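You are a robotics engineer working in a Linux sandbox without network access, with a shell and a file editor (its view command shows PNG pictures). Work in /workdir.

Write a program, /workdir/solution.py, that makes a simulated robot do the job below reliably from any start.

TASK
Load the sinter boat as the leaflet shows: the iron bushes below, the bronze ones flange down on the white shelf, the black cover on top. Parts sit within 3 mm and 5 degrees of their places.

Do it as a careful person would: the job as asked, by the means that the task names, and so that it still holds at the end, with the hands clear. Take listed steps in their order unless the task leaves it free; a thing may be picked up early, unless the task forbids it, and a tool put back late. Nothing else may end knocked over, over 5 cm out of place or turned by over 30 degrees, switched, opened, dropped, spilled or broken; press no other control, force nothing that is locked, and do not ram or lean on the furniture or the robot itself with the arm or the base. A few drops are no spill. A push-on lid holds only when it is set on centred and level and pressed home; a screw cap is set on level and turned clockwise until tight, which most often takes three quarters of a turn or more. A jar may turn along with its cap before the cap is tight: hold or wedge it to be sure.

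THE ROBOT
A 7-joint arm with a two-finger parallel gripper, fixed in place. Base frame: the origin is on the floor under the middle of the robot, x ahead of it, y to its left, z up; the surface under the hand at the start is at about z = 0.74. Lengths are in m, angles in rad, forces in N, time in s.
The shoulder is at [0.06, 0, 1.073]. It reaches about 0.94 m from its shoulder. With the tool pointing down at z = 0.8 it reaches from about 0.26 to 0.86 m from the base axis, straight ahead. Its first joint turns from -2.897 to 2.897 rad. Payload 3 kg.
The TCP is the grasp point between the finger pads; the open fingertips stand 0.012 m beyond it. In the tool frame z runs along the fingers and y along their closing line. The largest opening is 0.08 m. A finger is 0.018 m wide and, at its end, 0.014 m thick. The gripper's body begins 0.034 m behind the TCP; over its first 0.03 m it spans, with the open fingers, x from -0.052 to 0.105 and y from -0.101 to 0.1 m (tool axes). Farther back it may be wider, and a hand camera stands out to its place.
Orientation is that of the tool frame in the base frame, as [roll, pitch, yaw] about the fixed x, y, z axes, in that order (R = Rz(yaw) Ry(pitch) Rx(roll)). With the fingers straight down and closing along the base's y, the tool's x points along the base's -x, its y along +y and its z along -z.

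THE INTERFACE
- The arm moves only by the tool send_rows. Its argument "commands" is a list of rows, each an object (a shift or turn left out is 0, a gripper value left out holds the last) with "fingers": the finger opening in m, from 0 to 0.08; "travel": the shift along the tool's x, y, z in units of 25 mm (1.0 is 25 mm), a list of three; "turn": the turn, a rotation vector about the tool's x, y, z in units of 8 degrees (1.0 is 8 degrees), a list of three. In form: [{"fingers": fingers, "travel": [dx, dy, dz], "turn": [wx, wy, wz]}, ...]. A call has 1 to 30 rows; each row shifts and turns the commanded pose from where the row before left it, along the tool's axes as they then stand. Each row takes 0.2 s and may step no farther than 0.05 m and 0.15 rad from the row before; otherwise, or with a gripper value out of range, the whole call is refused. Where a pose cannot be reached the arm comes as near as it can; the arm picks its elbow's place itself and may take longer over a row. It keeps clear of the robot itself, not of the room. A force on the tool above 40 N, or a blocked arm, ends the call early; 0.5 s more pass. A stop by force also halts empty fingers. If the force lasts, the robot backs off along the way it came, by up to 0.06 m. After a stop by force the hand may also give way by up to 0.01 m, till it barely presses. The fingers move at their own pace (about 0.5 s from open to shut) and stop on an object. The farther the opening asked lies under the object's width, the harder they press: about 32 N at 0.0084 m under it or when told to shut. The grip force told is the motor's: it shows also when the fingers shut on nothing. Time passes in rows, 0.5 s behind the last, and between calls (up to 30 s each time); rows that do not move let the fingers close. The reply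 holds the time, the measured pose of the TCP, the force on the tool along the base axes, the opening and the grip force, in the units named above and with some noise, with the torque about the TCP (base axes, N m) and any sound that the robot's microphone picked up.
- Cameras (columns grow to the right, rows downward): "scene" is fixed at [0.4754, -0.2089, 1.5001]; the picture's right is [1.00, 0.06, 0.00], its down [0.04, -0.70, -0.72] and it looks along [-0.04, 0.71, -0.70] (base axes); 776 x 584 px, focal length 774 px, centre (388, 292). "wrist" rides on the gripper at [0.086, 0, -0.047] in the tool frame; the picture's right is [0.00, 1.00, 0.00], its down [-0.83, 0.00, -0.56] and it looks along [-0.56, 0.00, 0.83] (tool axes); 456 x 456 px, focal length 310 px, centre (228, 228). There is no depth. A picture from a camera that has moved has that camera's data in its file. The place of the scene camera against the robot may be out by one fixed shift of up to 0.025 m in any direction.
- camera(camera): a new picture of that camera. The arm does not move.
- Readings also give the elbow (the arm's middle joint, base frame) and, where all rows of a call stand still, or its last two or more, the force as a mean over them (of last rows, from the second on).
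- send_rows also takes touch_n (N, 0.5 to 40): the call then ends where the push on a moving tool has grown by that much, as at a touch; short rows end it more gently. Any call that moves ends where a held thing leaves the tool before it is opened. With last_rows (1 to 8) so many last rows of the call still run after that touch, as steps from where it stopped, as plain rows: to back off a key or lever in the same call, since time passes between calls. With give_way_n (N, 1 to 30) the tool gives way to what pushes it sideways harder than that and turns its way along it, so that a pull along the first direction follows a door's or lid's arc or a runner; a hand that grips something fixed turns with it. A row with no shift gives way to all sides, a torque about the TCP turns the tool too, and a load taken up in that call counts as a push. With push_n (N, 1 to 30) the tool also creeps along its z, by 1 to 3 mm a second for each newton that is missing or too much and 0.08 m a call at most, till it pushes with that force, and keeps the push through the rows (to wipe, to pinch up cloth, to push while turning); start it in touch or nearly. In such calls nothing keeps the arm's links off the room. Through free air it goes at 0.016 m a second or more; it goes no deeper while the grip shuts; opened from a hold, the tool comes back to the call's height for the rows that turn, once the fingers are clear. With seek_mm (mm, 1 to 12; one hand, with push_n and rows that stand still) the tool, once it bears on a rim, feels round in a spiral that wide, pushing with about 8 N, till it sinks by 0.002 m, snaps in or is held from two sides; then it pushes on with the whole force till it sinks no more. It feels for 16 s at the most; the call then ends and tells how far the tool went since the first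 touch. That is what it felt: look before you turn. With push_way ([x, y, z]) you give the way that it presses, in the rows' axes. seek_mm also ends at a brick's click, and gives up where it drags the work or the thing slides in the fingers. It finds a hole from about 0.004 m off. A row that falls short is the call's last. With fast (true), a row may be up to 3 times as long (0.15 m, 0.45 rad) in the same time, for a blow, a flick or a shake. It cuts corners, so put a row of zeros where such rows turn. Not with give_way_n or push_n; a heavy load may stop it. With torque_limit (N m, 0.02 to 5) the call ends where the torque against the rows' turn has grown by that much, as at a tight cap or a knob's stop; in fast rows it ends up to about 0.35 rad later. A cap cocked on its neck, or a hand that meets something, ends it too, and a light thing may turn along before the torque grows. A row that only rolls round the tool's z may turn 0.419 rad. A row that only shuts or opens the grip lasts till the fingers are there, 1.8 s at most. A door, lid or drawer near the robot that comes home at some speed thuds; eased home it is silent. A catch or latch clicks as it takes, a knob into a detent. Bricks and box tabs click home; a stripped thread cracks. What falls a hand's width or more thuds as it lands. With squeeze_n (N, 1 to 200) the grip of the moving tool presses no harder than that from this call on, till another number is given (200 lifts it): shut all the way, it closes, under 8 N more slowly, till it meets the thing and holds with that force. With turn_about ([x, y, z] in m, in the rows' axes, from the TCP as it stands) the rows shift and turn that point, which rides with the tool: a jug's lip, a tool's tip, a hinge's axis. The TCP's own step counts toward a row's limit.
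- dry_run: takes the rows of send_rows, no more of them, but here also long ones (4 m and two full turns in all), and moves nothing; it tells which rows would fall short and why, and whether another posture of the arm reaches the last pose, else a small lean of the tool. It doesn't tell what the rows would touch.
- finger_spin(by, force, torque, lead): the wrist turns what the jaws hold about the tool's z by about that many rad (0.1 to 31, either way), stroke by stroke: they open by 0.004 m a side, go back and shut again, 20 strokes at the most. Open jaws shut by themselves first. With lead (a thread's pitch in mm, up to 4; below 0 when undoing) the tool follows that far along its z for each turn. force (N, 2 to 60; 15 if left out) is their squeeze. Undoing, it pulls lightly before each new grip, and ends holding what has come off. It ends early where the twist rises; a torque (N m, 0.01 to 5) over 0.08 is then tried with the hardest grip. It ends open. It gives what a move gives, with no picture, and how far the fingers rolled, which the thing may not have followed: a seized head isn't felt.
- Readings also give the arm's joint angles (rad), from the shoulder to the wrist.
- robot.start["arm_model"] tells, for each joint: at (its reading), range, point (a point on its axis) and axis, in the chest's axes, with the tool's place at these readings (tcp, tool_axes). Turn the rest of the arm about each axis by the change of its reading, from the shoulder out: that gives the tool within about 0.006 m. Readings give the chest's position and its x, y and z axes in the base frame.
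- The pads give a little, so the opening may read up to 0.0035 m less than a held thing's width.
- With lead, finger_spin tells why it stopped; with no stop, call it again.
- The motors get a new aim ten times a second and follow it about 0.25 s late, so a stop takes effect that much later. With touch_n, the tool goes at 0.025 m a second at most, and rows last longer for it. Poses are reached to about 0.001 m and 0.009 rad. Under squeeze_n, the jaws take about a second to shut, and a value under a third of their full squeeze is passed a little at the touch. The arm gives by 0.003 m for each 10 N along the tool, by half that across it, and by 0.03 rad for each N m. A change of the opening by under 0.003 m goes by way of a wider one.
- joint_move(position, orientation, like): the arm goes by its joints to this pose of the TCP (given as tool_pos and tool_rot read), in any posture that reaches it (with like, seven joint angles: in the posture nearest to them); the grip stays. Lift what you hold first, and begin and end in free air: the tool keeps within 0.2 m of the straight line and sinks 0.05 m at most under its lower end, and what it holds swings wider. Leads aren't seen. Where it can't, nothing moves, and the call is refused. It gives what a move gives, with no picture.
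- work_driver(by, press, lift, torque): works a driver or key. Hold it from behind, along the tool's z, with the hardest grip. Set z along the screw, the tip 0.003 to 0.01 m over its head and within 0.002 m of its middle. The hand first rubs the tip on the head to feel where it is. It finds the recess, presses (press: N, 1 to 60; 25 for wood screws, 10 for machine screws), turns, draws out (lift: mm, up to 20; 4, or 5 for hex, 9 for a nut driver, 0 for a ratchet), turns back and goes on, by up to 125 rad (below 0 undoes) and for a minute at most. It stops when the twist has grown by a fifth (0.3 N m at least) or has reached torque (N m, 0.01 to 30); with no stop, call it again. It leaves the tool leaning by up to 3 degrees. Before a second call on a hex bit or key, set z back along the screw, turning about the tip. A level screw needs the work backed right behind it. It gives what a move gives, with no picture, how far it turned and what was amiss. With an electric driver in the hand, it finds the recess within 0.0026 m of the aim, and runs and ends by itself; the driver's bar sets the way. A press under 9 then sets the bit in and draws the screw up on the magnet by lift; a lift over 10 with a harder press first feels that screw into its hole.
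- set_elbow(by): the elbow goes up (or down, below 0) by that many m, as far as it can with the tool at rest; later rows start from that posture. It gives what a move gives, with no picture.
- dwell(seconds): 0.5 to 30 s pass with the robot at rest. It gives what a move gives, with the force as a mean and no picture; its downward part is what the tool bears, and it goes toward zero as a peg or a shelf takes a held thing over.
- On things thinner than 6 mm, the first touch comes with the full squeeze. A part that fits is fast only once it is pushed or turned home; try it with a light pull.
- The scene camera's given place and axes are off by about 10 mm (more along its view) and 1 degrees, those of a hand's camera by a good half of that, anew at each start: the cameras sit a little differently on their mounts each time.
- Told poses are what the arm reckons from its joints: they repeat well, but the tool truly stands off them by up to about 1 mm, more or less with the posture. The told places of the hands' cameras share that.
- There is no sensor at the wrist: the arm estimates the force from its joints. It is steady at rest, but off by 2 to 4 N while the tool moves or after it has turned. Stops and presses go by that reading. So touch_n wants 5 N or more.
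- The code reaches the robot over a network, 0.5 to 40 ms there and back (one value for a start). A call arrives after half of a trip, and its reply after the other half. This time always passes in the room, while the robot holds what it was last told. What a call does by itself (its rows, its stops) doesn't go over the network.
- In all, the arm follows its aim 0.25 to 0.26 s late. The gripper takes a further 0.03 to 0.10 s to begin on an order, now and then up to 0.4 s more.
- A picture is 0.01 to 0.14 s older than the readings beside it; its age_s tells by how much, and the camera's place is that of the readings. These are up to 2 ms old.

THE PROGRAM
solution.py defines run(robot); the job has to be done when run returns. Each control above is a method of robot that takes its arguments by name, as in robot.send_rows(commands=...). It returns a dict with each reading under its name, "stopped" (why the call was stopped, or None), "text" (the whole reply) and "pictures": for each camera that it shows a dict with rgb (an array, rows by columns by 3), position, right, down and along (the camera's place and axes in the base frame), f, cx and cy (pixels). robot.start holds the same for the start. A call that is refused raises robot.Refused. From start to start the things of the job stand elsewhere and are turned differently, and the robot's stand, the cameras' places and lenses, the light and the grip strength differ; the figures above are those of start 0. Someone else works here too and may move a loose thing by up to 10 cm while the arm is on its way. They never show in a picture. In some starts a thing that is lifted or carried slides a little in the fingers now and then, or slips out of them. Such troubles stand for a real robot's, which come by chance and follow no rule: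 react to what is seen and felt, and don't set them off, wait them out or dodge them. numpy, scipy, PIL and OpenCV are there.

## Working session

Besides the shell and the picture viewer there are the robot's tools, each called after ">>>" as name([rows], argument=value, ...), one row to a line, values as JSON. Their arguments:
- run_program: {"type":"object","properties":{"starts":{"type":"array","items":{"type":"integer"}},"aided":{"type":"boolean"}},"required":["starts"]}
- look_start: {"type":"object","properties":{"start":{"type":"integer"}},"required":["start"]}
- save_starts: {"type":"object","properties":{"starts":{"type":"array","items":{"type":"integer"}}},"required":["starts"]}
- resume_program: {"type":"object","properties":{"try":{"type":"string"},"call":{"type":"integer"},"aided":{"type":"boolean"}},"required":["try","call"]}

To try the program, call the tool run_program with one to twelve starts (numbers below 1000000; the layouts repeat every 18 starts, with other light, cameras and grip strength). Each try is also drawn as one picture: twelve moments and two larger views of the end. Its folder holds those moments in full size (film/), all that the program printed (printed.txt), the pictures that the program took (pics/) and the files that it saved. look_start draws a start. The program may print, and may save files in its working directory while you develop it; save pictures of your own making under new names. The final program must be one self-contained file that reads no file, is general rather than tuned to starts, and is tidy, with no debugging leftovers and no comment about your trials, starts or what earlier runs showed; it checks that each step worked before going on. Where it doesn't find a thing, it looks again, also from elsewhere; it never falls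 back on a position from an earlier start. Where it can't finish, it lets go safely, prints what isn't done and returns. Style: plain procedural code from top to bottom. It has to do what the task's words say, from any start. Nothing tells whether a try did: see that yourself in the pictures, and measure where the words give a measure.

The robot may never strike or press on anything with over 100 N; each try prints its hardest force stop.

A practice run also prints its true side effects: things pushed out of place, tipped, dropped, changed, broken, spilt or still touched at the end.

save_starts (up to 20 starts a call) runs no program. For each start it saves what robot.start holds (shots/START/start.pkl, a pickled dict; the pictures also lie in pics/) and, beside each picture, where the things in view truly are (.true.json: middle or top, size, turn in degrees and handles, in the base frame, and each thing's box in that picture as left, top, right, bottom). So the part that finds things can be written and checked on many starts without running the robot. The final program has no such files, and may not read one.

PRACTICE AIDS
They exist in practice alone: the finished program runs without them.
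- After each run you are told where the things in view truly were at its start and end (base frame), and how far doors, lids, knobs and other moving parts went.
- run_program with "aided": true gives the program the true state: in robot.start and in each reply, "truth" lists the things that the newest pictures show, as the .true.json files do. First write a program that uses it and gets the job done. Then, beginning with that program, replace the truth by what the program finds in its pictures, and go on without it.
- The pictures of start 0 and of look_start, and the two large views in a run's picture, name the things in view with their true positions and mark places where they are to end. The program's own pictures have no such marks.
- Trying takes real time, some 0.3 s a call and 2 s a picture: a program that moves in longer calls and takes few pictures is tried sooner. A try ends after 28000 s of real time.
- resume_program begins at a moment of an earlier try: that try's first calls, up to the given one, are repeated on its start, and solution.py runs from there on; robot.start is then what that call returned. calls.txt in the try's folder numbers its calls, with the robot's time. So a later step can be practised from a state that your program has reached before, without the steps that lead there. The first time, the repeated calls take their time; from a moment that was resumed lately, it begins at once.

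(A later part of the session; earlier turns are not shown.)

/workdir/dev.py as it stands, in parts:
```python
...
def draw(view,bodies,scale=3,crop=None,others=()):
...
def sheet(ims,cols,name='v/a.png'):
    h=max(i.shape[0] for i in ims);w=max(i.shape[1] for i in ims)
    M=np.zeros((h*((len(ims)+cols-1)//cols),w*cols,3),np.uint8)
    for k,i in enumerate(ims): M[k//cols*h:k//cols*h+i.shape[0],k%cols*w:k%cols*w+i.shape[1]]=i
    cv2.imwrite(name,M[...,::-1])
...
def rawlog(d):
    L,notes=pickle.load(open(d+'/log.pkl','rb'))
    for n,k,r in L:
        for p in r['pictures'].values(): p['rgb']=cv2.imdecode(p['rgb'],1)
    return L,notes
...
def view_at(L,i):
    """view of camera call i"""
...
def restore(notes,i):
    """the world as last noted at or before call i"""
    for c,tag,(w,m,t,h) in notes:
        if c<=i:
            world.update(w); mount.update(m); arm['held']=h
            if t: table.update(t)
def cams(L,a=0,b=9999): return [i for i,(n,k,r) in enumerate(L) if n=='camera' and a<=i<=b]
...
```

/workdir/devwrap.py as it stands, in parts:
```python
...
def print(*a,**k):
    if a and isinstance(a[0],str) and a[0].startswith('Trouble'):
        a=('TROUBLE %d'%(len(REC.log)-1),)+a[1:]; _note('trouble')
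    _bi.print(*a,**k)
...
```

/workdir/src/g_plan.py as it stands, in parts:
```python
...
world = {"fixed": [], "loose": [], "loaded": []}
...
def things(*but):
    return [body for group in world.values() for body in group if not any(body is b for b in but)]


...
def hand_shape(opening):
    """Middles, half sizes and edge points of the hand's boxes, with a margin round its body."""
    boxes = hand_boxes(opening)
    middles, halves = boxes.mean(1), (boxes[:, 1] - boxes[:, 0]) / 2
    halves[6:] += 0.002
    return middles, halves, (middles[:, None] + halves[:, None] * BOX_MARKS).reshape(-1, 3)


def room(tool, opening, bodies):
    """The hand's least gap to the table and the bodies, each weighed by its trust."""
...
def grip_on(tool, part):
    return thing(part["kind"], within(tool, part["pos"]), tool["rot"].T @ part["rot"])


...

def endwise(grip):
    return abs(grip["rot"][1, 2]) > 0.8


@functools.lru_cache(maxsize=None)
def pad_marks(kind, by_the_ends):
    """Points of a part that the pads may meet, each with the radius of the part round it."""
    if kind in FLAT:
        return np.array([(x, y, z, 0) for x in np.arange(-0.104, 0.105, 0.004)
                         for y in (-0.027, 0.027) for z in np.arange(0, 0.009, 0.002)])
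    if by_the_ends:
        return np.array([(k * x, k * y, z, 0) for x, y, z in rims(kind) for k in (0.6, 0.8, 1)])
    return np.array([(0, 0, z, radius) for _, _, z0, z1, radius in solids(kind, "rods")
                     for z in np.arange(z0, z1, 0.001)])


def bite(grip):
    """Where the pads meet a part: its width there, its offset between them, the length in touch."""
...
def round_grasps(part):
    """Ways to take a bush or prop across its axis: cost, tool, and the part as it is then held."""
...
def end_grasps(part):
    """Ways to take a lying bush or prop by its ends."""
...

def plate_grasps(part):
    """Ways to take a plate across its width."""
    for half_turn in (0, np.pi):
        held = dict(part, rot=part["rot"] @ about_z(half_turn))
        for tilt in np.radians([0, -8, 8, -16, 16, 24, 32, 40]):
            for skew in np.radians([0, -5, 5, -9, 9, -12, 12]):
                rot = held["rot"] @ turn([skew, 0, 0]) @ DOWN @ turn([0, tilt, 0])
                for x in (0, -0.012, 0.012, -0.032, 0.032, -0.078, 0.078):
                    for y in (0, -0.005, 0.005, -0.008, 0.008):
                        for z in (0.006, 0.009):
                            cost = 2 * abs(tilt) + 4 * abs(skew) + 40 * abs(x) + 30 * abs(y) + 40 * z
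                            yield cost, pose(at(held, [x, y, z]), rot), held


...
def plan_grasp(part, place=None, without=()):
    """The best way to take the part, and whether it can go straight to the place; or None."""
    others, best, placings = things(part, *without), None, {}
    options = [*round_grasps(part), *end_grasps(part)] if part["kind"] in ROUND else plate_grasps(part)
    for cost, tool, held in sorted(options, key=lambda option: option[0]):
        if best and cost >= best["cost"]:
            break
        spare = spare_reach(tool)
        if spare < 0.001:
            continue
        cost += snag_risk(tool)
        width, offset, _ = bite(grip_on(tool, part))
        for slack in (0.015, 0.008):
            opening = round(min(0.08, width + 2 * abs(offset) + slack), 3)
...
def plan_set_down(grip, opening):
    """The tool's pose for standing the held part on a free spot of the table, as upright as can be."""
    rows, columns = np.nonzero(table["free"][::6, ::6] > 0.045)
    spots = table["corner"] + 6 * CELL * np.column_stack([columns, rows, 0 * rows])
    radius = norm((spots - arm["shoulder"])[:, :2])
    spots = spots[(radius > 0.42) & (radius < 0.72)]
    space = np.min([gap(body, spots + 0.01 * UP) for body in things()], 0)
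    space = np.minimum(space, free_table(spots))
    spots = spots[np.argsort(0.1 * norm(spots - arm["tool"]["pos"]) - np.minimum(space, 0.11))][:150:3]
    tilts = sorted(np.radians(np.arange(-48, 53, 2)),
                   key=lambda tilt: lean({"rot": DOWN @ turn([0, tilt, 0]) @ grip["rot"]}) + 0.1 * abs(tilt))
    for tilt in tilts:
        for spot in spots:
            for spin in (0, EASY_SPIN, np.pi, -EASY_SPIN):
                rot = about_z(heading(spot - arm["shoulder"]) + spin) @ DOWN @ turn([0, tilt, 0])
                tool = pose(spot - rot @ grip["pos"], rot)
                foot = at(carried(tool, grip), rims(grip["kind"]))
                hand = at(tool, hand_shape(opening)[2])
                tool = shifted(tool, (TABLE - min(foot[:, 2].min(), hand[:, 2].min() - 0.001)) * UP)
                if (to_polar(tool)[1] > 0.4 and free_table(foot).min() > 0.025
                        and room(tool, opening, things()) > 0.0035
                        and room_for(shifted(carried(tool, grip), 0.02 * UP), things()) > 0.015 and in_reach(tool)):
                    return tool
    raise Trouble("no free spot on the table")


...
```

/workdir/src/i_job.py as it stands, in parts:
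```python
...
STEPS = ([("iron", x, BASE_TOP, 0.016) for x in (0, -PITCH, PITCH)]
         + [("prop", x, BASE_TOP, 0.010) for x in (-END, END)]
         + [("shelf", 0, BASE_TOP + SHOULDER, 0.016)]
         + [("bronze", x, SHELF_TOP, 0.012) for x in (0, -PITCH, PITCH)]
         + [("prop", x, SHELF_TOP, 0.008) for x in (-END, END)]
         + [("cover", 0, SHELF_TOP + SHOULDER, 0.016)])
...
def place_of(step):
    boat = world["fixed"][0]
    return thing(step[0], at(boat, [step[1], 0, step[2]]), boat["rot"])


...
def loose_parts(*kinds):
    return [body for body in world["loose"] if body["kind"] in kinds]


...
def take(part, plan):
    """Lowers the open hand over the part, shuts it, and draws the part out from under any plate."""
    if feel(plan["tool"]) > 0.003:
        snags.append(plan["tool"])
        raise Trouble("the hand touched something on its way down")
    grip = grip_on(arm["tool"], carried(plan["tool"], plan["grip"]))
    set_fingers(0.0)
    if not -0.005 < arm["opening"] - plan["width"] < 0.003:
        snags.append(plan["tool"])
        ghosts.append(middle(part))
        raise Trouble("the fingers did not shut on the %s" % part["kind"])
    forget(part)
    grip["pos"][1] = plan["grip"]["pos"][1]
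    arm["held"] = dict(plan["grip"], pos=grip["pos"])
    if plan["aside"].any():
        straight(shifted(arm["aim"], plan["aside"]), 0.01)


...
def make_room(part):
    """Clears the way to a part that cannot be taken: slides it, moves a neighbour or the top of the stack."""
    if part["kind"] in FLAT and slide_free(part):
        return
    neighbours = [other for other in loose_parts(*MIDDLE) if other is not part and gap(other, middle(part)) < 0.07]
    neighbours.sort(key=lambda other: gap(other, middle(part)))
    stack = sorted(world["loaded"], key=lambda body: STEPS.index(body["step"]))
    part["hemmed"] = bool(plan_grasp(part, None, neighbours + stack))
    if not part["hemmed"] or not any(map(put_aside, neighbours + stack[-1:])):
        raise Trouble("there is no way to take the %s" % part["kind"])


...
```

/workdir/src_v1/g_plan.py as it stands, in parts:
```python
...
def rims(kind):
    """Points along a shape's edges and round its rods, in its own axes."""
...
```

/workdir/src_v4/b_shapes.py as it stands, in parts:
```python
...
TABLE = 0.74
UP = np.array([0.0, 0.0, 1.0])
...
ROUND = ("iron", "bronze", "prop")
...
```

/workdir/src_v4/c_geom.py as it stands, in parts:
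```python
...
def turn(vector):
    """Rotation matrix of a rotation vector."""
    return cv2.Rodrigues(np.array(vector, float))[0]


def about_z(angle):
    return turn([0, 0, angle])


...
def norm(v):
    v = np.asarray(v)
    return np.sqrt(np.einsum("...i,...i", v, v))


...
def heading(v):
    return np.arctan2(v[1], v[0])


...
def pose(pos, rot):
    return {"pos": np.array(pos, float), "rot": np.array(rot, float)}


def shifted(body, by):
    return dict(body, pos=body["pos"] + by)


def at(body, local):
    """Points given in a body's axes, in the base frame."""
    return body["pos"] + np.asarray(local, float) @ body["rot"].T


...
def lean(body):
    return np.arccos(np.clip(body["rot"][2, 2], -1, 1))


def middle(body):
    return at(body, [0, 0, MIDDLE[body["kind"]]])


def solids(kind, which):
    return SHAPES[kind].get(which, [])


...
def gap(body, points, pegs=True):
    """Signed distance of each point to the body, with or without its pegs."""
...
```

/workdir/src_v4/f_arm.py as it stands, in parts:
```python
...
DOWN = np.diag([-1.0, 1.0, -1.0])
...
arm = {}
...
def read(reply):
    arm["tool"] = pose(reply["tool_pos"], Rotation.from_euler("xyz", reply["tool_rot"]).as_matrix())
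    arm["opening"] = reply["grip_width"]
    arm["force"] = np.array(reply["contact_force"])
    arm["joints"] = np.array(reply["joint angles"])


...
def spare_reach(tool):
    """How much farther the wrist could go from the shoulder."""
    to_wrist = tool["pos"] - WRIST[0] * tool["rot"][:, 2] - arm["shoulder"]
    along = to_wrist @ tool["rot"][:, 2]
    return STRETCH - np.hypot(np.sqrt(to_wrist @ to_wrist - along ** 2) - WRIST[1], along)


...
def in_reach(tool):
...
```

>>> run_program(starts=[3006,3013,3014,3015,3016,3017,3018,3020,3021,3022,3023,3024], aided=true)

```text
start 3006: the program ran to its end; ended at 522 s after 245 calls; force stops 0; side effects: none; picture: runs/035_start3006/film.png
truly, at the start (base frame, m): long iron bush middle [0.301, 0.507, 0.754], turned 37.0 degrees; flanged bronze bush middle [0.245, 0.765, 0.757], turned -21.0 degrees; long iron bush middle [0.136, 0.719, 0.754], turned -171.0 degrees; flanged bronze bush middle [0.32, 0.807, 0.757], turned -138.0 degrees; long iron bush middle [0.043, 0.746, 0.754], turned -136.0 degrees; flanged bronze bush middle [0.229, 0.832, 0.757], turned 62.0 degrees; ceramic prop middle [0.439, 0.681, 0.77], turned 99.0 degrees; ceramic prop middle [0.638, 0.206, 0.77], turned -131.0 degrees; ceramic prop middle [0.777, 0.225, 0.77], turned -113.0 degrees; ceramic prop middle [0.365, 0.456, 0.77], turned 94.0 degrees; ceramic shelf middle [0.569, 0.616, 0.75], turned -19.0 degrees; graphite cover middle [0.687, 0.376, 0.758], turned -48.0 degrees
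truly, at the end (base frame, m): long iron bush middle [0.449, 0.542, 0.774], turned 17.0 degrees; flanged bronze bush middle [0.451, 0.541, 0.823], turned -53.0 degrees; long iron bush middle [0.482, 0.509, 0.774], turned 150.0 degrees; flanged bronze bush middle [0.418, 0.574, 0.823], turned -75.0 degrees; long iron bush middle [0.417, 0.574, 0.774], turned 178.0 degrees; flanged bronze bush middle [0.483, 0.508, 0.823], turned 119.0 degrees; ceramic prop middle [0.512, 0.48, 0.79], turned 54.0 degrees; ceramic prop middle [0.387, 0.603, 0.842], turned -106.0 degrees; ceramic prop middle [0.512, 0.48, 0.842], turned -86.0 degrees; ceramic prop middle [0.387, 0.604, 0.79], turned 82.0 degrees; ceramic shelf middle [0.45, 0.542, 0.814], turned -45.0 degrees; graphite cover middle [0.45, 0.542, 0.86], turned -45.0 degrees
Done: all twelve parts were seen at their places.
clock 522 real 716 cpu 89 calls 246

start 3013: the program ran to its end; ended at 671 s after 244 calls; force stops 0; side effects: none; picture: runs/035_start3013/film.png
truly, at the start (base frame, m): long iron bush middle [0.75, 0.032, 0.752], turned 84.0 degrees; flanged bronze bush middle [0.765, 0.3, 0.751], turned -82.0 degrees; long iron bush middle [0.451, 0.098, 0.754], turned -179.0 degrees; flanged bronze bush middle [0.831, 0.1, 0.751], turned -174.0 degrees; long iron bush middle [0.742, -0.02, 0.754], turned -120.0 degrees; flanged bronze bush middle [0.612, 0.267, 0.757], turned 81.0 degrees; ceramic prop middle [0.712, -0.083, 0.77], turned -130.0 degrees; ceramic prop middle [0.419, -0.253, 0.77], turned -14.0 degrees; ceramic prop middle [0.679, -0.587, 0.77], turned -131.0 degrees; ceramic prop middle [0.727, -0.196, 0.77], turned 126.0 degrees; ceramic shelf middle [0.543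, -0.436, 0.76], turned 156.0 degrees; graphite cover middle [0.714, -0.411, 0.758], turned -105.0 degrees; sinter boat base middle [0.6, -0.135, 0.76], turned -90.0 degrees
truly, at the end (base frame, m): long iron bush middle [0.797, -0.034, 0.752], turned 145.0 degrees; flanged bronze bush middle [0.765, 0.3, 0.751], turned -82.0 degrees; long iron bush middle [0.599, -0.135, 0.774], turned 166.0 degrees; flanged bronze bush middle [0.831, 0.1, 0.751], turned -174.0 degrees; long iron bush middle [0.6, -0.088, 0.774], turned -74.0 degrees; flanged bronze bush middle [0.612, 0.267, 0.757], turned 81.0 degrees; ceramic prop middle [0.712, -0.083, 0.77], turned -130.0 degrees; ceramic prop middle [0.419, -0.253, 0.77], turned -14.0 degrees; ceramic prop middle [0.679, -0.587, 0.77], turned -131.0 degrees; ceramic prop middle [0.727, -0.196, 0.77], turned 126.0 degrees; ceramic shelf middle [0.543, -0.436, 0.76], turned 156.0 degrees; graphite cover middle [0.714, -0.411, 0.758], turned -105.0 degrees; sinter boat base middle [0.6, -0.135, 0.76], turned -90.0 degrees
TROUBLE 88 the iron is not where it was
TROUBLE 105 there is no way to take the iron
TROUBLE 118 there is no way to take the iron
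TROUBLE 131 there is no way to take the iron
TROUBLE 144 there is no way to take the iron
TROUBLE 157 there is no way to take the iron
TROUBLE 170 there is no way to take the iron
TROUBLE 183 there is no way to take the iron
TROUBLE 196 there is no way to take the iron
TROUBLE 209 there is no way to take the iron
TROUBLE 222 there is no way to take the iron
TROUBLE 235 there is no way to take the iron
Not done: iron, prop, prop, shelf, bronze, bronze, bronze, prop, prop, cover
clock 671 real 925 cpu 221 calls 245

start 3014: the program ran to its end; ended at 734 s after 319 calls; force stops 0; side effects: none; picture: runs/035_start3014/film.png
truly, at the start (base frame, m): long iron bush middle [0.597, 0.102, 0.754], turned -31.0 degrees; flanged bronze bush middle [0.467, 0.043, 0.751], turned -78.0 degrees; long iron bush middle [0.618, 0.34, 0.76], turned 91.0 degrees; flanged bronze bush middle [0.795, 0.116, 0.751], turned -33.0 degrees; long iron bush middle [0.79, -0.034, 0.754], turned -40.0 degrees; flanged bronze bush middle [0.713, 0.273, 0.755], turned 64.0 degrees; ceramic prop middle [0.744, 0.102, 0.77], turned -13.0 degrees; ceramic prop middle [0.791, -0.468, 0.77], turned 101.0 degrees; ceramic prop middle [0.652, -0.411, 0.77], turned 44.0 degrees; ceramic prop middle [0.436, -0.359, 0.77], turned 9.0 degrees; ceramic shelf middle [0.721, -0.33, 0.764], turned -92.0 degrees; graphite cover middle [0.811, -0.332, 0.758], turned -92.0 degrees; sinter boat base middle [0.65, -0.035, 0.76], turned -90.0 degrees; bush carrier tray middle [0.618, 0.25, 0.743], turned -6.0 degrees
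truly, at the end (base frame, m): long iron bush middle [0.651, -0.081, 0.774], turned 88.0 degrees; flanged bronze bush middle [0.651, -0.034, 0.823], turned -84.0 degrees; long iron bush middle [0.651, -0.035, 0.774], turned 59.0 degrees; flanged bronze bush middle [0.65, 0.012, 0.823], turned -48.0 degrees; long iron bush middle [0.651, 0.011, 0.774], turned 9.0 degrees; flanged bronze bush middle [0.651, -0.079, 0.823], turned -164.0 degrees; ceramic prop middle [0.651, 0.053, 0.79], turned -21.0 degrees; ceramic prop middle [0.651, -0.123, 0.842], turned 59.0 degrees; ceramic prop middle [0.651, 0.053, 0.842], turned 79.0 degrees; ceramic prop middle [0.65, -0.123, 0.79], turned 53.0 degrees; ceramic shelf middle [0.651, -0.034, 0.814], turned -90.0 degrees; graphite cover middle [0.652, -0.035, 0.86], turned -90.0 degrees; sinter boat base middle [0.65, -0.035, 0.76], turned -90.0 degrees; bush carrier tray middle [0.617, 0.25, 0.743], turned -6.0 degrees
TROUBLE 158 the bronze is not where it was
TROUBLE 210 a move stopped: stopped in row 8: the held thing left the tool; the commanded pose is now the measured one
Done: all twelve parts were seen at their places.
clock 734 real 951 cpu 157 calls 320

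start 3015: the program ran to its end; ended at 534 s after 242 calls; force stops 0; side effects: none; picture: runs/035_start3015/film.png
truly, at the start (base frame, m): long iron bush middle [0.586, 0.22, 0.754], turned -176.0 degrees; flanged bronze bush middle [0.796, -0.01, 0.751], turned 21.0 degrees; long iron bush middle [0.763, 0.108, 0.754], turned 106.0 degrees; flanged bronze bush middle [0.513, 0.298, 0.751], turned -96.0 degrees; long iron bush middle [0.725, 0.198, 0.76], turned 39.0 degrees; flanged bronze bush middle [0.856, 0.275, 0.751], turned -98.0 degrees; ceramic prop middle [0.798, -0.064, 0.77], turned 143.0 degrees; ceramic prop middle [0.528, 0.041, 0.77], turned -96.0 degrees; ceramic prop middle [0.49, -0.183, 0.77], turned -71.0 degrees; ceramic prop middle [0.703, -0.163, 0.77], turned -94.0 degrees; ceramic shelf middle [0.531, -0.399, 0.75], turned 161.0 degrees; graphite cover middle [0.791, -0.254, 0.758], turned -86.0 degrees
truly, at the end (base frame, m): long iron bush middle [0.65, 0.062, 0.774], turned 162.0 degrees; flanged bronze bush middle [0.651, 0.061, 0.823], turned 141.0 degrees; long iron bush middle [0.65, -0.031, 0.774], turned 157.0 degrees; flanged bronze bush middle [0.651, 0.015, 0.823], turned -130.0 degrees; long iron bush middle [0.65, 0.015, 0.774], turned 23.0 degrees; flanged bronze bush middle [0.651, -0.031, 0.823], turned -177.0 degrees; ceramic prop middle [0.65, -0.072, 0.842], turned -152.0 degrees; ceramic prop middle [0.651, 0.103, 0.79], turned -102.0 degrees; ceramic prop middle [0.651, 0.103, 0.842], turned -48.0 degrees; ceramic prop middle [0.65, -0.072, 0.79], turned -80.0 degrees; ceramic shelf middle [0.651, 0.015, 0.814], turned -90.0 degrees; graphite cover middle [0.651, 0.015,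 0.86], turned -90.0 degrees
Done: all twelve parts were seen at their places.
clock 534 real 740 cpu 102 calls 243

start 3016: the program ran to its end; ended at 515 s after 250 calls; force stops 0; side effects: none; picture: runs/035_start3016/film.png
truly, at the start (base frame, m): long iron bush middle [0.75, -0.107, 0.754], turned 69.0 degrees; flanged bronze bush middle [0.441, 0.136, 0.751], turned 26.0 degrees; long iron bush middle [0.781, 0.316, 0.754], turned 51.0 degrees; flanged bronze bush middle [0.719, -0.019, 0.751], turned 6.0 degrees; long iron bush middle [0.756, 0.094, 0.754], turned -169.0 degrees; flanged bronze bush middle [0.449, 0.199, 0.751], turned 74.0 degrees; ceramic prop middle [0.698, -0.101, 0.77], turned -60.0 degrees; ceramic prop middle [0.382, -0.021, 0.77], turned -127.0 degrees; ceramic prop middle [0.429, -0.234, 0.77], turned 48.0 degrees; ceramic prop middle [0.476, -0.287, 0.77], turned 33.0 degrees; ceramic shelf middle [0.553, -0.326, 0.75], turned -93.0 degrees; graphite cover middle [0.712, -0.305, 0.758], turned -81.0 degrees; sinter boat base middle [0.6, -0.035, 0.76], turned -90.0 degrees; bush carrier tray middle [0.635, 0.245, 0.743], turned 0.0 degrees
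truly, at the end (base frame, m): long iron bush middle [0.599, -0.034, 0.774], turned 137.0 degrees; flanged bronze bush middle [0.599, -0.036, 0.823], turned 6.0 degrees; long iron bush middle [0.6, -0.08, 0.774], turned 28.0 degrees; flanged bronze bush middle [0.6, -0.082, 0.823], turned -52.0 degrees; long iron bush middle [0.599, 0.012, 0.774], turned -87.0 degrees; flanged bronze bush middle [0.6, 0.01, 0.823], turned 41.0 degrees; ceramic prop middle [0.6, 0.053, 0.79], turned -51.0 degrees; ceramic prop middle [0.599, -0.123, 0.842], turned -123.0 degrees; ceramic prop middle [0.6, 0.053, 0.842], turned 80.0 degrees; ceramic prop middle [0.599, -0.123, 0.79], turned 54.0 degrees; ceramic shelf middle [0.599, -0.035, 0.814], turned -90.0 degrees; graphite cover middle [0.6, -0.035, 0.86], turned -90.0 degrees; sinter boat base middle [0.599, -0.034, 0.76], turned -90.0 degrees
TROUBLE 158 the bronze is not where it was
Done: all twelve parts were seen at their places.
clock 516 real 719 cpu 94 calls 251

start 3017: the program ran to its end; ended at 590 s after 266 calls; force stops 0; side effects: none; picture: runs/035_start3017/film.png
truly, at the start (base frame, m): long iron bush middle [0.746, 0.055, 0.754], turned -164.0 degrees; flanged bronze bush middle [0.746, -0.205, 0.751], turned 7.0 degrees; long iron bush middle [0.643, 0.044, 0.76], turned -54.0 degrees; flanged bronze bush middle [0.819, 0.148, 0.751], turned 146.0 degrees; long iron bush middle [0.663, -0.054, 0.76], turned -130.0 degrees; flanged bronze bush middle [0.507, -0.128, 0.751], turned -87.0 degrees; ceramic prop middle [0.725, -0.379, 0.77], turned 21.0 degrees; ceramic prop middle [0.444, -0.233, 0.77], turned -176.0 degrees; ceramic prop middle [0.697, -0.321, 0.77],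 turned 106.0 degrees; ceramic prop middle [0.449, -0.377, 0.77], turned -165.0 degrees; ceramic shelf middle [0.523, -0.63, 0.758], turned 144.0 degrees; graphite cover middle [0.612, -0.508, 0.758], turned -66.0 degrees; sinter boat base middle [0.6, -0.235, 0.76], turned -90.0 degrees
truly, at the end (base frame, m): long iron bush middle [0.6, -0.235, 0.774], turned -167.0 degrees; flanged bronze bush middle [0.599, -0.281, 0.823], turned 70.0 degrees; long iron bush middle [0.6, -0.19, 0.774], turned -58.0 degrees; flanged bronze bush middle [0.599, -0.235, 0.823], turned 135.0 degrees; long iron bush middle [0.599, -0.281, 0.774], turned -125.0 degrees; flanged bronze bush middle [0.599, -0.189, 0.823], turned -12.0 degrees; ceramic prop middle [0.6, -0.323, 0.842], turned 66.0 degrees; ceramic prop middle [0.6, -0.322, 0.79], turned -144.0 degrees; ceramic prop middle [0.599, -0.147, 0.79], turned 133.0 degrees; ceramic prop middle [0.6, -0.147, 0.842], turned -121.0 degrees; ceramic shelf middle [0.6, -0.235, 0.814], turned -90.0 degrees; graphite cover middle [0.6, -0.235, 0.86], turned -90.0 degrees; sinter boat base middle [0.6, -0.235, 0.76], turned -90.0 degrees
Done: all twelve parts were seen at their places.
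clock 590 real 795 cpu 110 calls 267

start 3018: the program ran to its end; ended at 644 s after 285 calls; force stops 0; side effects: none; picture: runs/035_start3018/film.png
truly, at the start (base frame, m): long iron bush middle [0.787, 0.091, 0.754], turned -10.0 degrees; flanged bronze bush middle [0.752, -0.095, 0.751], turned -93.0 degrees; long iron bush middle [0.837, 0.002, 0.754], turned 40.0 degrees; flanged bronze bush middle [0.725, 0.356, 0.757], turned 160.0 degrees; long iron bush middle [0.835, 0.213, 0.754], turned -134.0 degrees; flanged bronze bush middle [0.46, 0.259, 0.751], turned -144.0 degrees; ceramic prop middle [0.534, -0.082, 0.77], turned -107.0 degrees; ceramic prop middle [0.833, -0.221, 0.77], turned -17.0 degrees; ceramic prop middle [0.503, -0.288, 0.77], turned 108.0 degrees; ceramic prop middle [0.583, -0.363, 0.77], turned -172.0 degrees; ceramic shelf middle [0.674, -0.295, 0.764], turned -90.0 degrees; graphite cover middle [0.764, -0.296, 0.758], turned -90.0 degrees; sinter boat base middle [0.65, -0.035, 0.76], turned -90.0 degrees; bush carrier tray middle [0.685, 0.245, 0.743], turned 0.0 degrees
truly, at the end (base frame, m): long iron bush middle [0.651, -0.034, 0.774], turned 47.0 degrees; flanged bronze bush middle [0.651, -0.081, 0.823], turned -161.0 degrees; long iron bush middle [0.65, -0.08, 0.774], turned -60.0 degrees; flanged bronze bush middle [0.651, -0.036, 0.823], turned 132.0 degrees; long iron bush middle [0.651, 0.012, 0.774], turned 136.0 degrees; flanged bronze bush middle [0.651, 0.011, 0.823], turned -176.0 degrees; ceramic prop middle [0.651, 0.053, 0.79], turned -97.0 degrees; ceramic prop middle [0.651, -0.123, 0.842], turned 59.0 degrees; ceramic prop middle [0.651, 0.053, 0.842], turned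 141.0 degrees; ceramic prop middle [0.651, -0.122, 0.79], turned -152.0 degrees; ceramic shelf middle [0.651, -0.035, 0.814], turned -90.0 degrees; graphite cover middle [0.652, -0.035, 0.86], turned -90.0 degrees; sinter boat base middle [0.65, -0.034, 0.76], turned -90.0 degrees; bush carrier tray middle [0.685, 0.245, 0.743], turned 0.0 degrees
TROUBLE 50 a move stopped: stopped in row 13: the held thing left the tool; the commanded pose is now the measured one
TROUBLE 81 a move stopped: stopped in row 7: the held thing left the tool; the commanded pose is now the measured one
Done: all twelve parts were seen at their places.
clock 644 real 852 cpu 131 calls 286

start 3020: the program ran to its end; ended at 532 s after 243 calls; force stops 0; side effects: none; picture: runs/035_start3020/film.png
truly, at the start (base frame, m): long iron bush middle [0.461, 0.433, 0.754], turned 171.0 degrees; flanged bronze bush middle [0.463, 0.127, 0.751], turned -1.0 degrees; long iron bush middle [0.804, 0.396, 0.76], turned 113.0 degrees; flanged bronze bush middle [0.781, -0.015, 0.751], turned -24.0 degrees; long iron bush middle [0.716, 0.36, 0.76], turned -74.0 degrees; flanged bronze bush middle [0.833, 0.249, 0.751], turned 151.0 degrees; ceramic prop middle [0.495, -0.331, 0.77], turned 71.0 degrees; ceramic prop middle [0.532, 0.095, 0.77], turned 151.0 degrees; ceramic prop middle [0.806, -0.119, 0.77], turned 125.0 degrees; ceramic prop middle [0.537, -0.062, 0.77], turned 102.0 degrees; ceramic shelf middle [0.614, -0.268, 0.764], turned -70.0 degrees; graphite cover middle [0.698, -0.237, 0.758], turned -70.0 degrees; sinter boat base middle [0.65, 0.065, 0.76], turned -90.0 degrees
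truly, at the end (base frame, m): long iron bush middle [0.65, 0.065, 0.774], turned 124.0 degrees; flanged bronze bush middle [0.65, 0.064, 0.823], turned -18.0 degrees; long iron bush middle [0.65, 0.018, 0.774], turned 160.0 degrees; flanged bronze bush middle [0.65, 0.111, 0.823], turned -68.0 degrees; long iron bush middle [0.65, 0.111, 0.774], turned -103.0 degrees; flanged bronze bush middle [0.65, 0.018, 0.823], turned -137.0 degrees; ceramic prop middle [0.65, -0.023, 0.842], turned 108.0 degrees; ceramic prop middle [0.65, -0.024, 0.79], turned 140.0 degrees; ceramic prop middle [0.651, 0.153, 0.842], turned 179.0 degrees; ceramic prop middle [0.65, 0.152, 0.79], turned 109.0 degrees; ceramic shelf middle [0.65, 0.064, 0.814], turned -90.0 degrees; graphite cover middle [0.65, 0.065, 0.86], turned -90.0 degrees; sinter boat base middle [0.65, 0.065, 0.76], turned -90.0 degrees
Done: all twelve parts were seen at their places.
clock 532 real 798 cpu 106 calls 244

start 3021: the program ran to its end; ended at 734 s after 300 calls; force stops 0; side effects: none; picture: runs/035_start3021/film.png
truly, at the start (base frame, m): long iron bush middle [0.373, 0.15, 0.754], turned -5.0 degrees; flanged bronze bush middle [0.572, 0.233, 0.757], turned 147.0 degrees; long iron bush middle [0.566, 0.412, 0.754], turned 139.0 degrees; flanged bronze bush middle [0.8, 0.249, 0.751], turned 9.0 degrees; long iron bush middle [0.691, 0.221, 0.76], turned 109.0 degrees; flanged bronze bush middle [0.719, -0.032, 0.751], turned 31.0 degrees; ceramic prop middle [0.481, -0.393, 0.77], turned -90.0 degrees; ceramic prop middle [0.656, -0.218, 0.77], turned 169.0 degrees; ceramic prop middle [0.52, -0.415, 0.77], turned -177.0 degrees; ceramic prop middle [0.907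, -0.288, 0.77], turned 50.0 degrees; ceramic shelf middle [0.49, -0.007, 0.75], turned -92.0 degrees; graphite cover middle [0.728, -0.318, 0.758], turned -89.0 degrees; sinter boat base middle [0.6, -0.035, 0.76], turned -90.0 degrees; bush carrier tray middle [0.631, 0.239, 0.743], turned -2.0 degrees; leaflet middle [0.9, -0.007, 0.873], turned -88.0 degrees
truly, at the end (base frame, m): long iron bush middle [0.601, -0.081, 0.774], turned -31.0 degrees; flanged bronze bush middle [0.601, -0.037, 0.823], turned 123.0 degrees; long iron bush middle [0.601, -0.034, 0.774], turned 100.0 degrees; flanged bronze bush middle [0.601, -0.083, 0.823], turned 111.0 degrees; long iron bush middle [0.601, 0.011, 0.774], turned 90.0 degrees; flanged bronze bush middle [0.601, 0.01, 0.823], turned -27.0 degrees; ceramic prop middle [0.601, -0.123, 0.79], turned -1.0 degrees; ceramic prop middle [0.6, 0.053, 0.79], turned -171.0 degrees; ceramic prop middle [0.601, 0.052, 0.842], turned -135.0 degrees; ceramic prop middle [0.601, -0.123, 0.842], turned -36.0 degrees; ceramic shelf middle [0.601, -0.036, 0.814], turned -90.0 degrees; graphite cover middle [0.601, -0.036, 0.86], turned -90.0 degrees; sinter boat base middle [0.6, -0.035, 0.76], turned -90.0 degrees; bush carrier tray middle [0.631, 0.239, 0.743], turned -2.0 degrees; leaflet middle [0.9, -0.007, 0.873], turned -88.0 degrees
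TROUBLE 26 the boat was not found
Done: all twelve parts were seen at their places.
clock 734 real 996 cpu 208 calls 301

start 3022: the program ran to its end; ended at 694 s after 302 calls; force stops 0; side effects: none; picture: runs/035_start3022/film.png
truly, at the start (base frame, m): long iron bush middle [0.601, 0.356, 0.754], turned 67.0 degrees; flanged bronze bush middle [0.789, 0.006, 0.751], turned 113.0 degrees; long iron bush middle [0.569, -0.133, 0.754], turned 165.0 degrees; flanged bronze bush middle [0.764, 0.201, 0.757], turned -147.0 degrees; long iron bush middle [0.665, 0.098, 0.76], turned -16.0 degrees; flanged bronze bush middle [0.644, 0.199, 0.757], turned 45.0 degrees; ceramic prop middle [0.537, -0.185, 0.77], turned 44.0 degrees; ceramic prop middle [0.457, -0.159, 0.77], turned 76.0 degrees; ceramic prop middle [0.459, -0.389, 0.77], turned 161.0 degrees; ceramic prop middle [0.729, -0.5, 0.77], turned 180.0 degrees; ceramic shelf middle [0.725, -0.345, 0.764], turned -84.0 degrees; graphite cover middle [0.814, -0.336, 0.758], turned -84.0 degrees
truly, at the end (base frame, m): long iron bush middle [0.65, -0.084, 0.774], turned 39.0 degrees; flanged bronze bush middle [0.649, -0.131, 0.823], turned 68.0 degrees; long iron bush middle [0.65, -0.131, 0.774], turned -175.0 degrees; flanged bronze bush middle [0.649, -0.039, 0.823], turned -163.0 degrees; long iron bush middle [0.649, -0.038, 0.774], turned -25.0 degrees; flanged bronze bush middle [0.649, -0.085, 0.823], turned 26.0 degrees; ceramic prop middle [0.65, 0.003, 0.842], turned 80.0 degrees; ceramic prop middle [0.65, -0.172, 0.79], turned 98.0 degrees; ceramic prop middle [0.649, 0.004, 0.79], turned -155.0 degrees; ceramic prop middle [0.649, -0.173, 0.842], turned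 126.0 degrees; ceramic shelf middle [0.649, -0.084, 0.814], turned -90.0 degrees; graphite cover middle [0.65, -0.084, 0.86], turned -90.0 degrees
TROUBLE 46 a move stopped: stopped in row 15: the held thing left the tool; the commanded pose is now the measured one
TROUBLE 77 a move stopped: stopped in row 14: the held thing left the tool; the commanded pose is now the measured one
TROUBLE 110 the iron is not where it was
Done: all twelve parts were seen at their places.
clock 694 real 968 cpu 167 calls 303

start 3023: the program ran to its end; ended at 501 s after 244 calls; force stops 0; side effects: none; picture: runs/035_start3023/film.png
truly, at the start (base frame, m): long iron bush middle [0.849, -0.071, 0.754], turned -159.0 degrees; flanged bronze bush middle [0.616, 0.116, 0.751], turned -145.0 degrees; long iron bush middle [0.85, 0.061, 0.754], turned 173.0 degrees; flanged bronze bush middle [0.864, 0.124, 0.757], turned -150.0 degrees; long iron bush middle [0.636, 0.35, 0.754], turned 156.0 degrees; flanged bronze bush middle [0.697, 0.219, 0.755], turned -119.0 degrees; ceramic prop middle [0.524, -0.463, 0.77], turned -94.0 degrees; ceramic prop middle [0.568, -0.081, 0.77], turned -93.0 degrees; ceramic prop middle [0.636, -0.243, 0.77], turned -48.0 degrees; ceramic prop middle [0.829, -0.133, 0.77], turned -4.0 degrees; ceramic shelf middle [0.692, -0.44, 0.764], turned -70.0 degrees; graphite cover middle [0.771, -0.384, 0.758], turned -70.0 degrees; sinter boat base middle [0.7, -0.085, 0.76], turned -90.0 degrees
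truly, at the end (base frame, m): long iron bush middle [0.7, -0.13, 0.774], turned -108.0 degrees; flanged bronze bush middle [0.7, -0.086, 0.823], turned -157.0 degrees; long iron bush middle [0.7, -0.039, 0.774], turned 123.0 degrees; flanged bronze bush middle [0.7, -0.132, 0.823], turned -69.0 degrees; long iron bush middle [0.7, -0.084, 0.774], turned 125.0 degrees; flanged bronze bush middle [0.699, -0.04, 0.823], turned 162.0 degrees; ceramic prop middle [0.7, -0.173, 0.842], turned -49.0 degrees; ceramic prop middle [0.7, 0.003, 0.79], turned -84.0 degrees; ceramic prop middle [0.699, -0.173, 0.79], turned -25.0 degrees; ceramic prop middle [0.7, 0.003, 0.842], turned 35.0 degrees; ceramic shelf middle [0.699, -0.086, 0.814], turned -90.0 degrees; graphite cover middle [0.7, -0.086, 0.86], turned -90.0 degrees; sinter boat base middle [0.7, -0.085, 0.76], turned -90.0 degrees
Done: all twelve parts were seen at their places.
clock 501 real 724 cpu 92 calls 245

start 3024: the program ran to its end; ended at 691 s after 325 calls; force stops 0; side effects: none; picture: runs/035_start3024/film.png
truly, at the start (base frame, m): long iron bush middle [0.301, 0.507, 0.754], turned 37.0 degrees; flanged bronze bush middle [0.245, 0.765, 0.757], turned -21.0 degrees; long iron bush middle [0.136, 0.719, 0.754], turned -171.0 degrees; flanged bronze bush middle [0.32, 0.807, 0.757], turned -138.0 degrees; long iron bush middle [0.042, 0.746, 0.754], turned -136.0 degrees; flanged bronze bush middle [0.228, 0.832, 0.757], turned 62.0 degrees; ceramic prop middle [0.439, 0.681, 0.77], turned 100.0 degrees; ceramic prop middle [0.638, 0.206, 0.77], turned -131.0 degrees; ceramic prop middle [0.777, 0.225, 0.77], turned -113.0 degrees; ceramic prop middle [0.365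, 0.456, 0.77], turned 94.0 degrees; ceramic shelf middle [0.569, 0.616, 0.75], turned -19.0 degrees; graphite cover middle [0.687, 0.376, 0.758], turned -48.0 degrees; plate rest middle [0.654, 0.345, 0.747], turned -48.0 degrees
truly, at the end (base frame, m): long iron bush middle [0.483, 0.509, 0.774], turned -66.0 degrees; flanged bronze bush middle [0.45, 0.541, 0.823], turned -53.0 degrees; long iron bush middle [0.417, 0.574, 0.774], turned 150.0 degrees; flanged bronze bush middle [0.481, 0.509, 0.823], turned 94.0 degrees; long iron bush middle [0.449, 0.542, 0.774], turned 178.0 degrees; flanged bronze bush middle [0.417, 0.574, 0.823], turned 56.0 degrees; ceramic prop middle [0.388, 0.604, 0.79], turned 84.0 degrees; ceramic prop middle [0.387, 0.603, 0.842], turned -105.0 degrees; ceramic prop middle [0.512, 0.479, 0.842], turned -85.0 degrees; ceramic prop middle [0.511, 0.479, 0.79], turned 83.0 degrees; ceramic shelf middle [0.449, 0.542, 0.814], turned -45.0 degrees; graphite cover middle [0.449, 0.541, 0.86], turned -45.0 degrees; plate rest middle [0.653, 0.345, 0.747], turned -48.0 degrees
TROUBLE 108 the iron does not go over its peg
TROUBLE 130 a move stopped: stopped in row 1: the held thing left the tool; the commanded pose is now the measured one
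TROUBLE 213 the fingers did not shut on the bronze
TROUBLE 244 a move stopped: stopped in row 9: the held thing left the tool; the commanded pose is now the measured one
Done: all twelve parts were seen at their places.
clock 691 real 867 cpu 123 calls 326
```

```bash
cd /workdir; head -24 runs/035_start3013/out.txt | cut -c1-160; cat > t46.py <<'E'
from dev import *
L,N=rawlog('runs/035_start3013')
restore(N,105); c=cams(L,89,106); print(c)
V=[view_at(L,i) for i in c]
for b in things():
    if norm(b['pos'][:2]-[0.797,-0.034])<0.25: print(b['kind'],b['pos'],b['rot'][:,2],np.degrees(heading(b['rot'][:,0])).round(),b.get('score'))
part=loose_parts('iron')[0]
sheet([draw(v,[part,world['fixed'][2]],1,None,things(part)) for v in V[-3:]],3)
E
python3 t46.py
```

```text
   closer #43 bronze [0.764, 0.3, 0.748] 0.47>0.73
   closer #48 bronze [0.83, 0.099, 0.749] 0.44>0.73
   closer #52 iron [0.749, 0.031, 0.752] 0.47>0.43
#52 t167 found le0.85 sh0.70 co0.82 tr0.82 re0.60 pr0.79 pr0.78 pr0.72 pr0.68 br0.67 br0.73 br0.73 ir0.65 ir0.65 ir0.43 mount [  2.3   3.7 -14.1]
#59 t190 iron (0.450 0.098 0.740) lean 0 s0.69 | cost 0.0 spin 1.6 tilt 0 open 39/23.1
   seat [ 0.088  0.291 -0.3  ] calls 3
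   seen [-0.453 -0.202  0.001] 0.0 0.73
#74 t221 iron (0.740 -0.021 0.740) lean 0 s0.73 | cost 0.1 spin 0.8 tilt 0 open 39/23.1
   seat [ 0.299 -0.148  0.405] calls 3
   seen [-0.365  0.483  0.001] 0.0 0.74
TROUBLE 88 the iron is not where it was
   closer #100 iron [0.795, -0.035, 0.752] 0.34>0.59
   missing []
TROUBLE 105 there is no way to take the iron
   missing []
TROUBLE 118 there is no way to take the iron
   missing []
TROUBLE 131 there is no way to take the iron
   missing []
TROUBLE 144 there is no way to take the iron
   missing []
TROUBLE 157 there is no way to take the iron
   missing []
TROUBLE 170 there is no way to take the iron
[92, 94, 96, 98, 100, 102, 105]
boat [ 0.5988 -0.1355  0.744 ] [ 0. -0.  1.] -90.0 None
fixture [ 0.5988 -0.1355  0.74  ] [ 0. -0.  1.] -90.0 None
leaflet [ 0.8251 -0.1753  0.7435] [-0.8825 -0.0248  0.4697] -88.0 0.8521330616513738
tray [0.6451 0.1477 0.7374] [-0.0001 -0.0001  1.    ] 176.0 0.8571254979357713
prop [ 0.7259 -0.1967  0.7398] [-0.0004 -0.0001  1.    ] -0.0 0.7865128967259737
prop [ 0.7111 -0.084   0.7394] [-0.0002  0.0001  1.    ] 0.0 0.711902210241441
bronze [0.8311 0.099  0.7386] [-0. -0.  1.] -0.0 0.5133576293324379
iron [ 0.7885 -0.0467  0.7504] [0.5694 0.8211 0.0398] 82.0 0.5497502747345531
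iron [ 0.5984 -0.1357  0.76  ] [ 0. -0.  1.] 90.0 0.7339121364289427
iron [ 0.5984 -0.089   0.76  ] [ 0. -0.  1.] 90.0 0.7416445277593222
```

View /workdir/v/a.png

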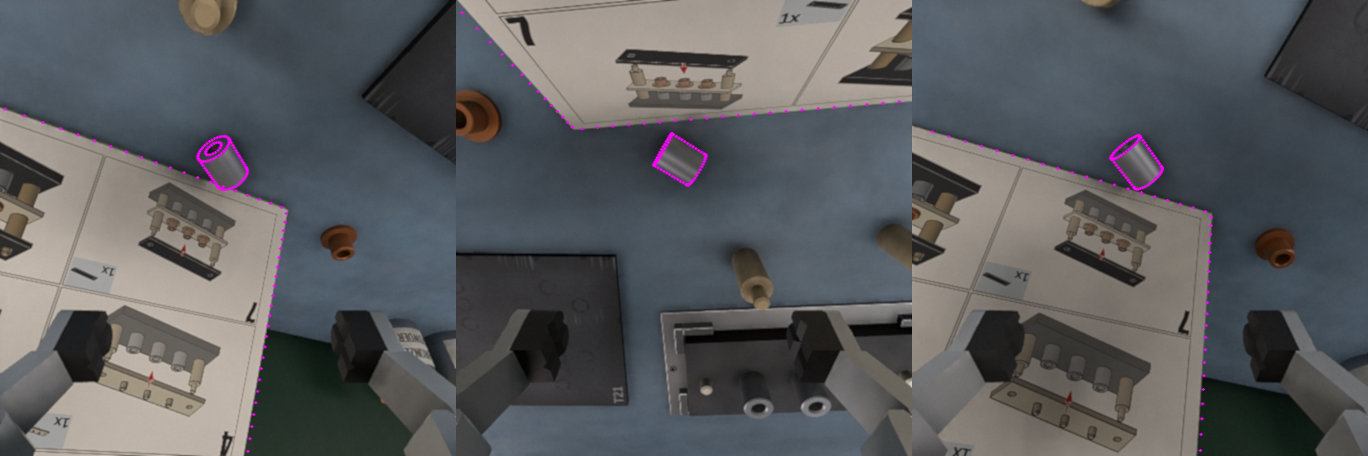

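```bash
cd /workdir; cat > t47.py <<'E'
from dev import *
L,N=rawlog('runs/035_start3013')
restore(N,105); view_at(L,105)
part=loose_parts('iron')[0]; others=things(part); leaf=[world['fixed'][2]]
print('gap to leaflet',gap(leaf[0],middle(part)))
R=[]
for tag,opts in (('round',round_grasps(part)),('end',end_grasps(part))):
    for cost,tool,held in opts:
        w,o,t=bite(grip_on(tool,part)); op=round(w+2*abs(o)+0.008,3)
        lift=max(0,TABLE+0.0013-at(tool,hand_shape(op)[2])[:,2].min()); tr=shifted(tool,lift*UP)
        w,o,t=bite(grip_on(tr,held))
        if t<0.003 or lift>0.014: continue
        R.append((room(tr,op,others),room(tr,op,leaf)/0.4,room(tr,op,[b for b in others if b['kind']!='leaflet']),spare_reach(tr),cost,tag,t,tr))
R.sort(key=lambda r:-r[0])
for r in R[:8]: print(np.round(r[:5],4),r[5],r[6],r[7]['rot'][:,2],in_reach(r[7]))
R=[r for r in R if r[3]>0.001]; print()
for r in R[:8]: print(np.round(r[:5],4),r[5],r[6],r[7]['rot'][:,2],in_reach(r[7]))
E
python3 t47.py
```

```text
gap to leaflet 0.025801830824558548
[-0.0006 -0.0205 -0.0006  0.1071  2.5986] round 0.011 [ 0.3372  0.4862 -0.8061] False
[-0.001  -0.0059 -0.001   0.1032  6.5585] end 0.021 [ 0.2483 -0.1257 -0.9605] True
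[-0.001  -0.0113 -0.001   0.1032  6.5585] end 0.021 [ 0.2483 -0.1257 -0.9605] True
[-0.0012 -0.0034 -0.0012  0.1074  7.2785] end 0.016 [ 0.2483 -0.1257 -0.9605] True
[-0.0012 -0.0061 -0.0012  0.1074  7.2785] end 0.016 [ 0.2483 -0.1257 -0.9605] True
[-0.0018 -0.0187 -0.0018  0.1084  2.8386] round 0.007 [ 0.3372  0.4862 -0.8061] False
[-0.0019 -0.0034 -0.0019  0.1061  7.0985] end 0.018000000000000002 [ 0.2483 -0.1257 -0.9605] True
[-0.0019 -0.0081 -0.0019  0.1061  7.0985] end 0.018000000000000002 [ 0.2483 -0.1257 -0.9605] True

[-0.0006 -0.0205 -0.0006  0.1071  2.5986] round 0.011 [ 0.3372  0.4862 -0.8061] False
[-0.001  -0.0059 -0.001   0.1032  6.5585] end 0.021 [ 0.2483 -0.1257 -0.9605] True
[-0.001  -0.0113 -0.001   0.1032  6.5585] end 0.021 [ 0.2483 -0.1257 -0.9605] True
[-0.0012 -0.0034 -0.0012  0.1074  7.2785] end 0.016 [ 0.2483 -0.1257 -0.9605] True
[-0.0012 -0.0061 -0.0012  0.1074  7.2785] end 0.016 [ 0.2483 -0.1257 -0.9605] True
[-0.0018 -0.0187 -0.0018  0.1084  2.8386] round 0.007 [ 0.3372  0.4862 -0.8061] False
[-0.0019 -0.0034 -0.0019  0.1061  7.0985] end 0.018000000000000002 [ 0.2483 -0.1257 -0.9605] True
[-0.0019 -0.0081 -0.0019  0.1061  7.0985] end 0.018000000000000002 [ 0.2483 -0.1257 -0.9605] True
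```

```bash
cd /workdir; cp -r src src_v5; python3 - <<'E'
def sub(f,a,b,n=1):
    s=open(f).read(); assert s.count(a)==n,(f,a,s.count(a)); open(f,'w').write(s.replace(a,b))
g='src/g_plan.py'
sub(g,'''def endwise(grip):
    return abs(grip["rot"][1, 2]) > 0.8
''','''def endwise(grip):
    """Whether the pads meet a bush or prop at its ends or rims, so that it cannot be stood up."""
    return grip["kind"] in ROUND and abs(grip["rot"][1, 2]) > 0.25
''')
sub(g,'''        return np.array([(k * x, k * y, z, 0) for x, y, z in rims(kind) for k in (0.6, 0.8, 1)])
''','''        return np.array([(r * np.cos(t), r * np.sin(t), z, 0) for _, _, z0, z1, radius in solids(kind, "rods")
                         for z in np.linspace(z0, z1, 12) for r in (0.7 * radius, radius)
                         for t in np.arange(24) * np.pi / 12])
''')
sub(g,'''def plate_grasps(part):''','''def skew_grasps(part):
    """Ways to get hold of a lying bush or prop askew, good only for moving it to a better spot."""
    angles = itertools.product(range(0, 360, 15), (0, -20, 20), range(-48, 49, 12))
    for yaw, skew, tilt in np.radians(list(angles)) if abs(part["rot"][2, 2]) < 0.45 else ():
        tool = pose(middle(part), about_z(yaw) @ turn([skew, 0, 0]) @ DOWN @ turn([0, tilt, 0]))
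        if endwise(grip_on(tool, part)):
            yield 12 + 2 * abs(tilt) + 6 * abs(skew), tool, part


def plate_grasps(part):''')
sub(g,'''    options = [*round_grasps(part), *end_grasps(part)] if part["kind"] in ROUND else plate_grasps(part)
    for cost, tool, held in sorted(options, key=lambda option: option[0]):
''','''    families = (round_grasps, end_grasps, skew_grasps) if part["kind"] in ROUND else (plate_grasps,)
    options = [option for family in families for option in family(part)]
    for cost, tool, held in sorted(options, key=lambda option: option[0]):
''')
sub(g,'''    tilts = sorted(np.radians(np.arange(-48, 53, 2)),
                   key=lambda tilt: lean({"rot": DOWN @ turn([0, tilt, 0]) @ grip["rot"]}) + 0.1 * abs(tilt))
''','''    wanted = np.pi / 2 if endwise(grip) else 0.0
    tilts = sorted(np.radians(np.arange(-48, 53, 2)), key=lambda tilt: 0.1 * abs(tilt)
                   + abs(lean({"rot": DOWN @ turn([0, tilt, 0]) @ grip["rot"]}) - wanted))
''')
j='src/i_job.py'
sub(j,'''    if not -0.005 < arm["opening"] - plan["width"] < 0.003:
''','''    if not (0.015 if endwise(grip) else plan["width"] - 0.005) < arm["opening"] < plan["width"] + 0.003:
''')
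sub(j,'''gap(other, middle(part)) < 0.07]
    neighbours.sort(key=lambda other: gap(other, middle(part)))
''','''gap(other, middle(part)) < 0.13]
    neighbours.sort(key=lambda other: (not plan_grasp(part, None, [other]), gap(other, middle(part))))
''')
E
./build.sh dev; awk 'length>120' src/*.py; cat > t48.py <<'E'
from dev import *
L,N=rawlog('runs/035_start3013')
restore(N,105); view_at(L,105)
part=loose_parts('iron')[0]
for w in ([],[b for b in loose_parts('prop') if gap(b,middle(part))<0.13]):
    t0=time.time(); g=plan_grasp(part,place_of(STEPS[2]),w)
    print(len(w),g and (g['cost'],g['opening'],g['width'],g['tool']['rot'].T,g['grip']['rot'][1,2],g['direct']),time.time()-t0)
E
python3 t48.py
```

```text
0 (np.float64(16.17959594441809), np.float64(0.05), np.float64(0.035335085902876394), array([[-0.9781,  0.    , -0.2079],
       [ 0.    ,  1.    ,  0.    ],
       [ 0.2079,  0.    , -0.9781]]), np.float64(0.8210718052012079), False) 1.9512078762054443
1 (np.float64(11.917325708064483), np.float64(0.035), np.float64(0.026400000000000024), array([[ 0.6849, -0.5006,  0.5295],
       [-0.5694, -0.8211, -0.0398],
       [ 0.4547, -0.2743, -0.8474]]), np.float64(-1.0000000000000009), False) 1.5129265785217285
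```

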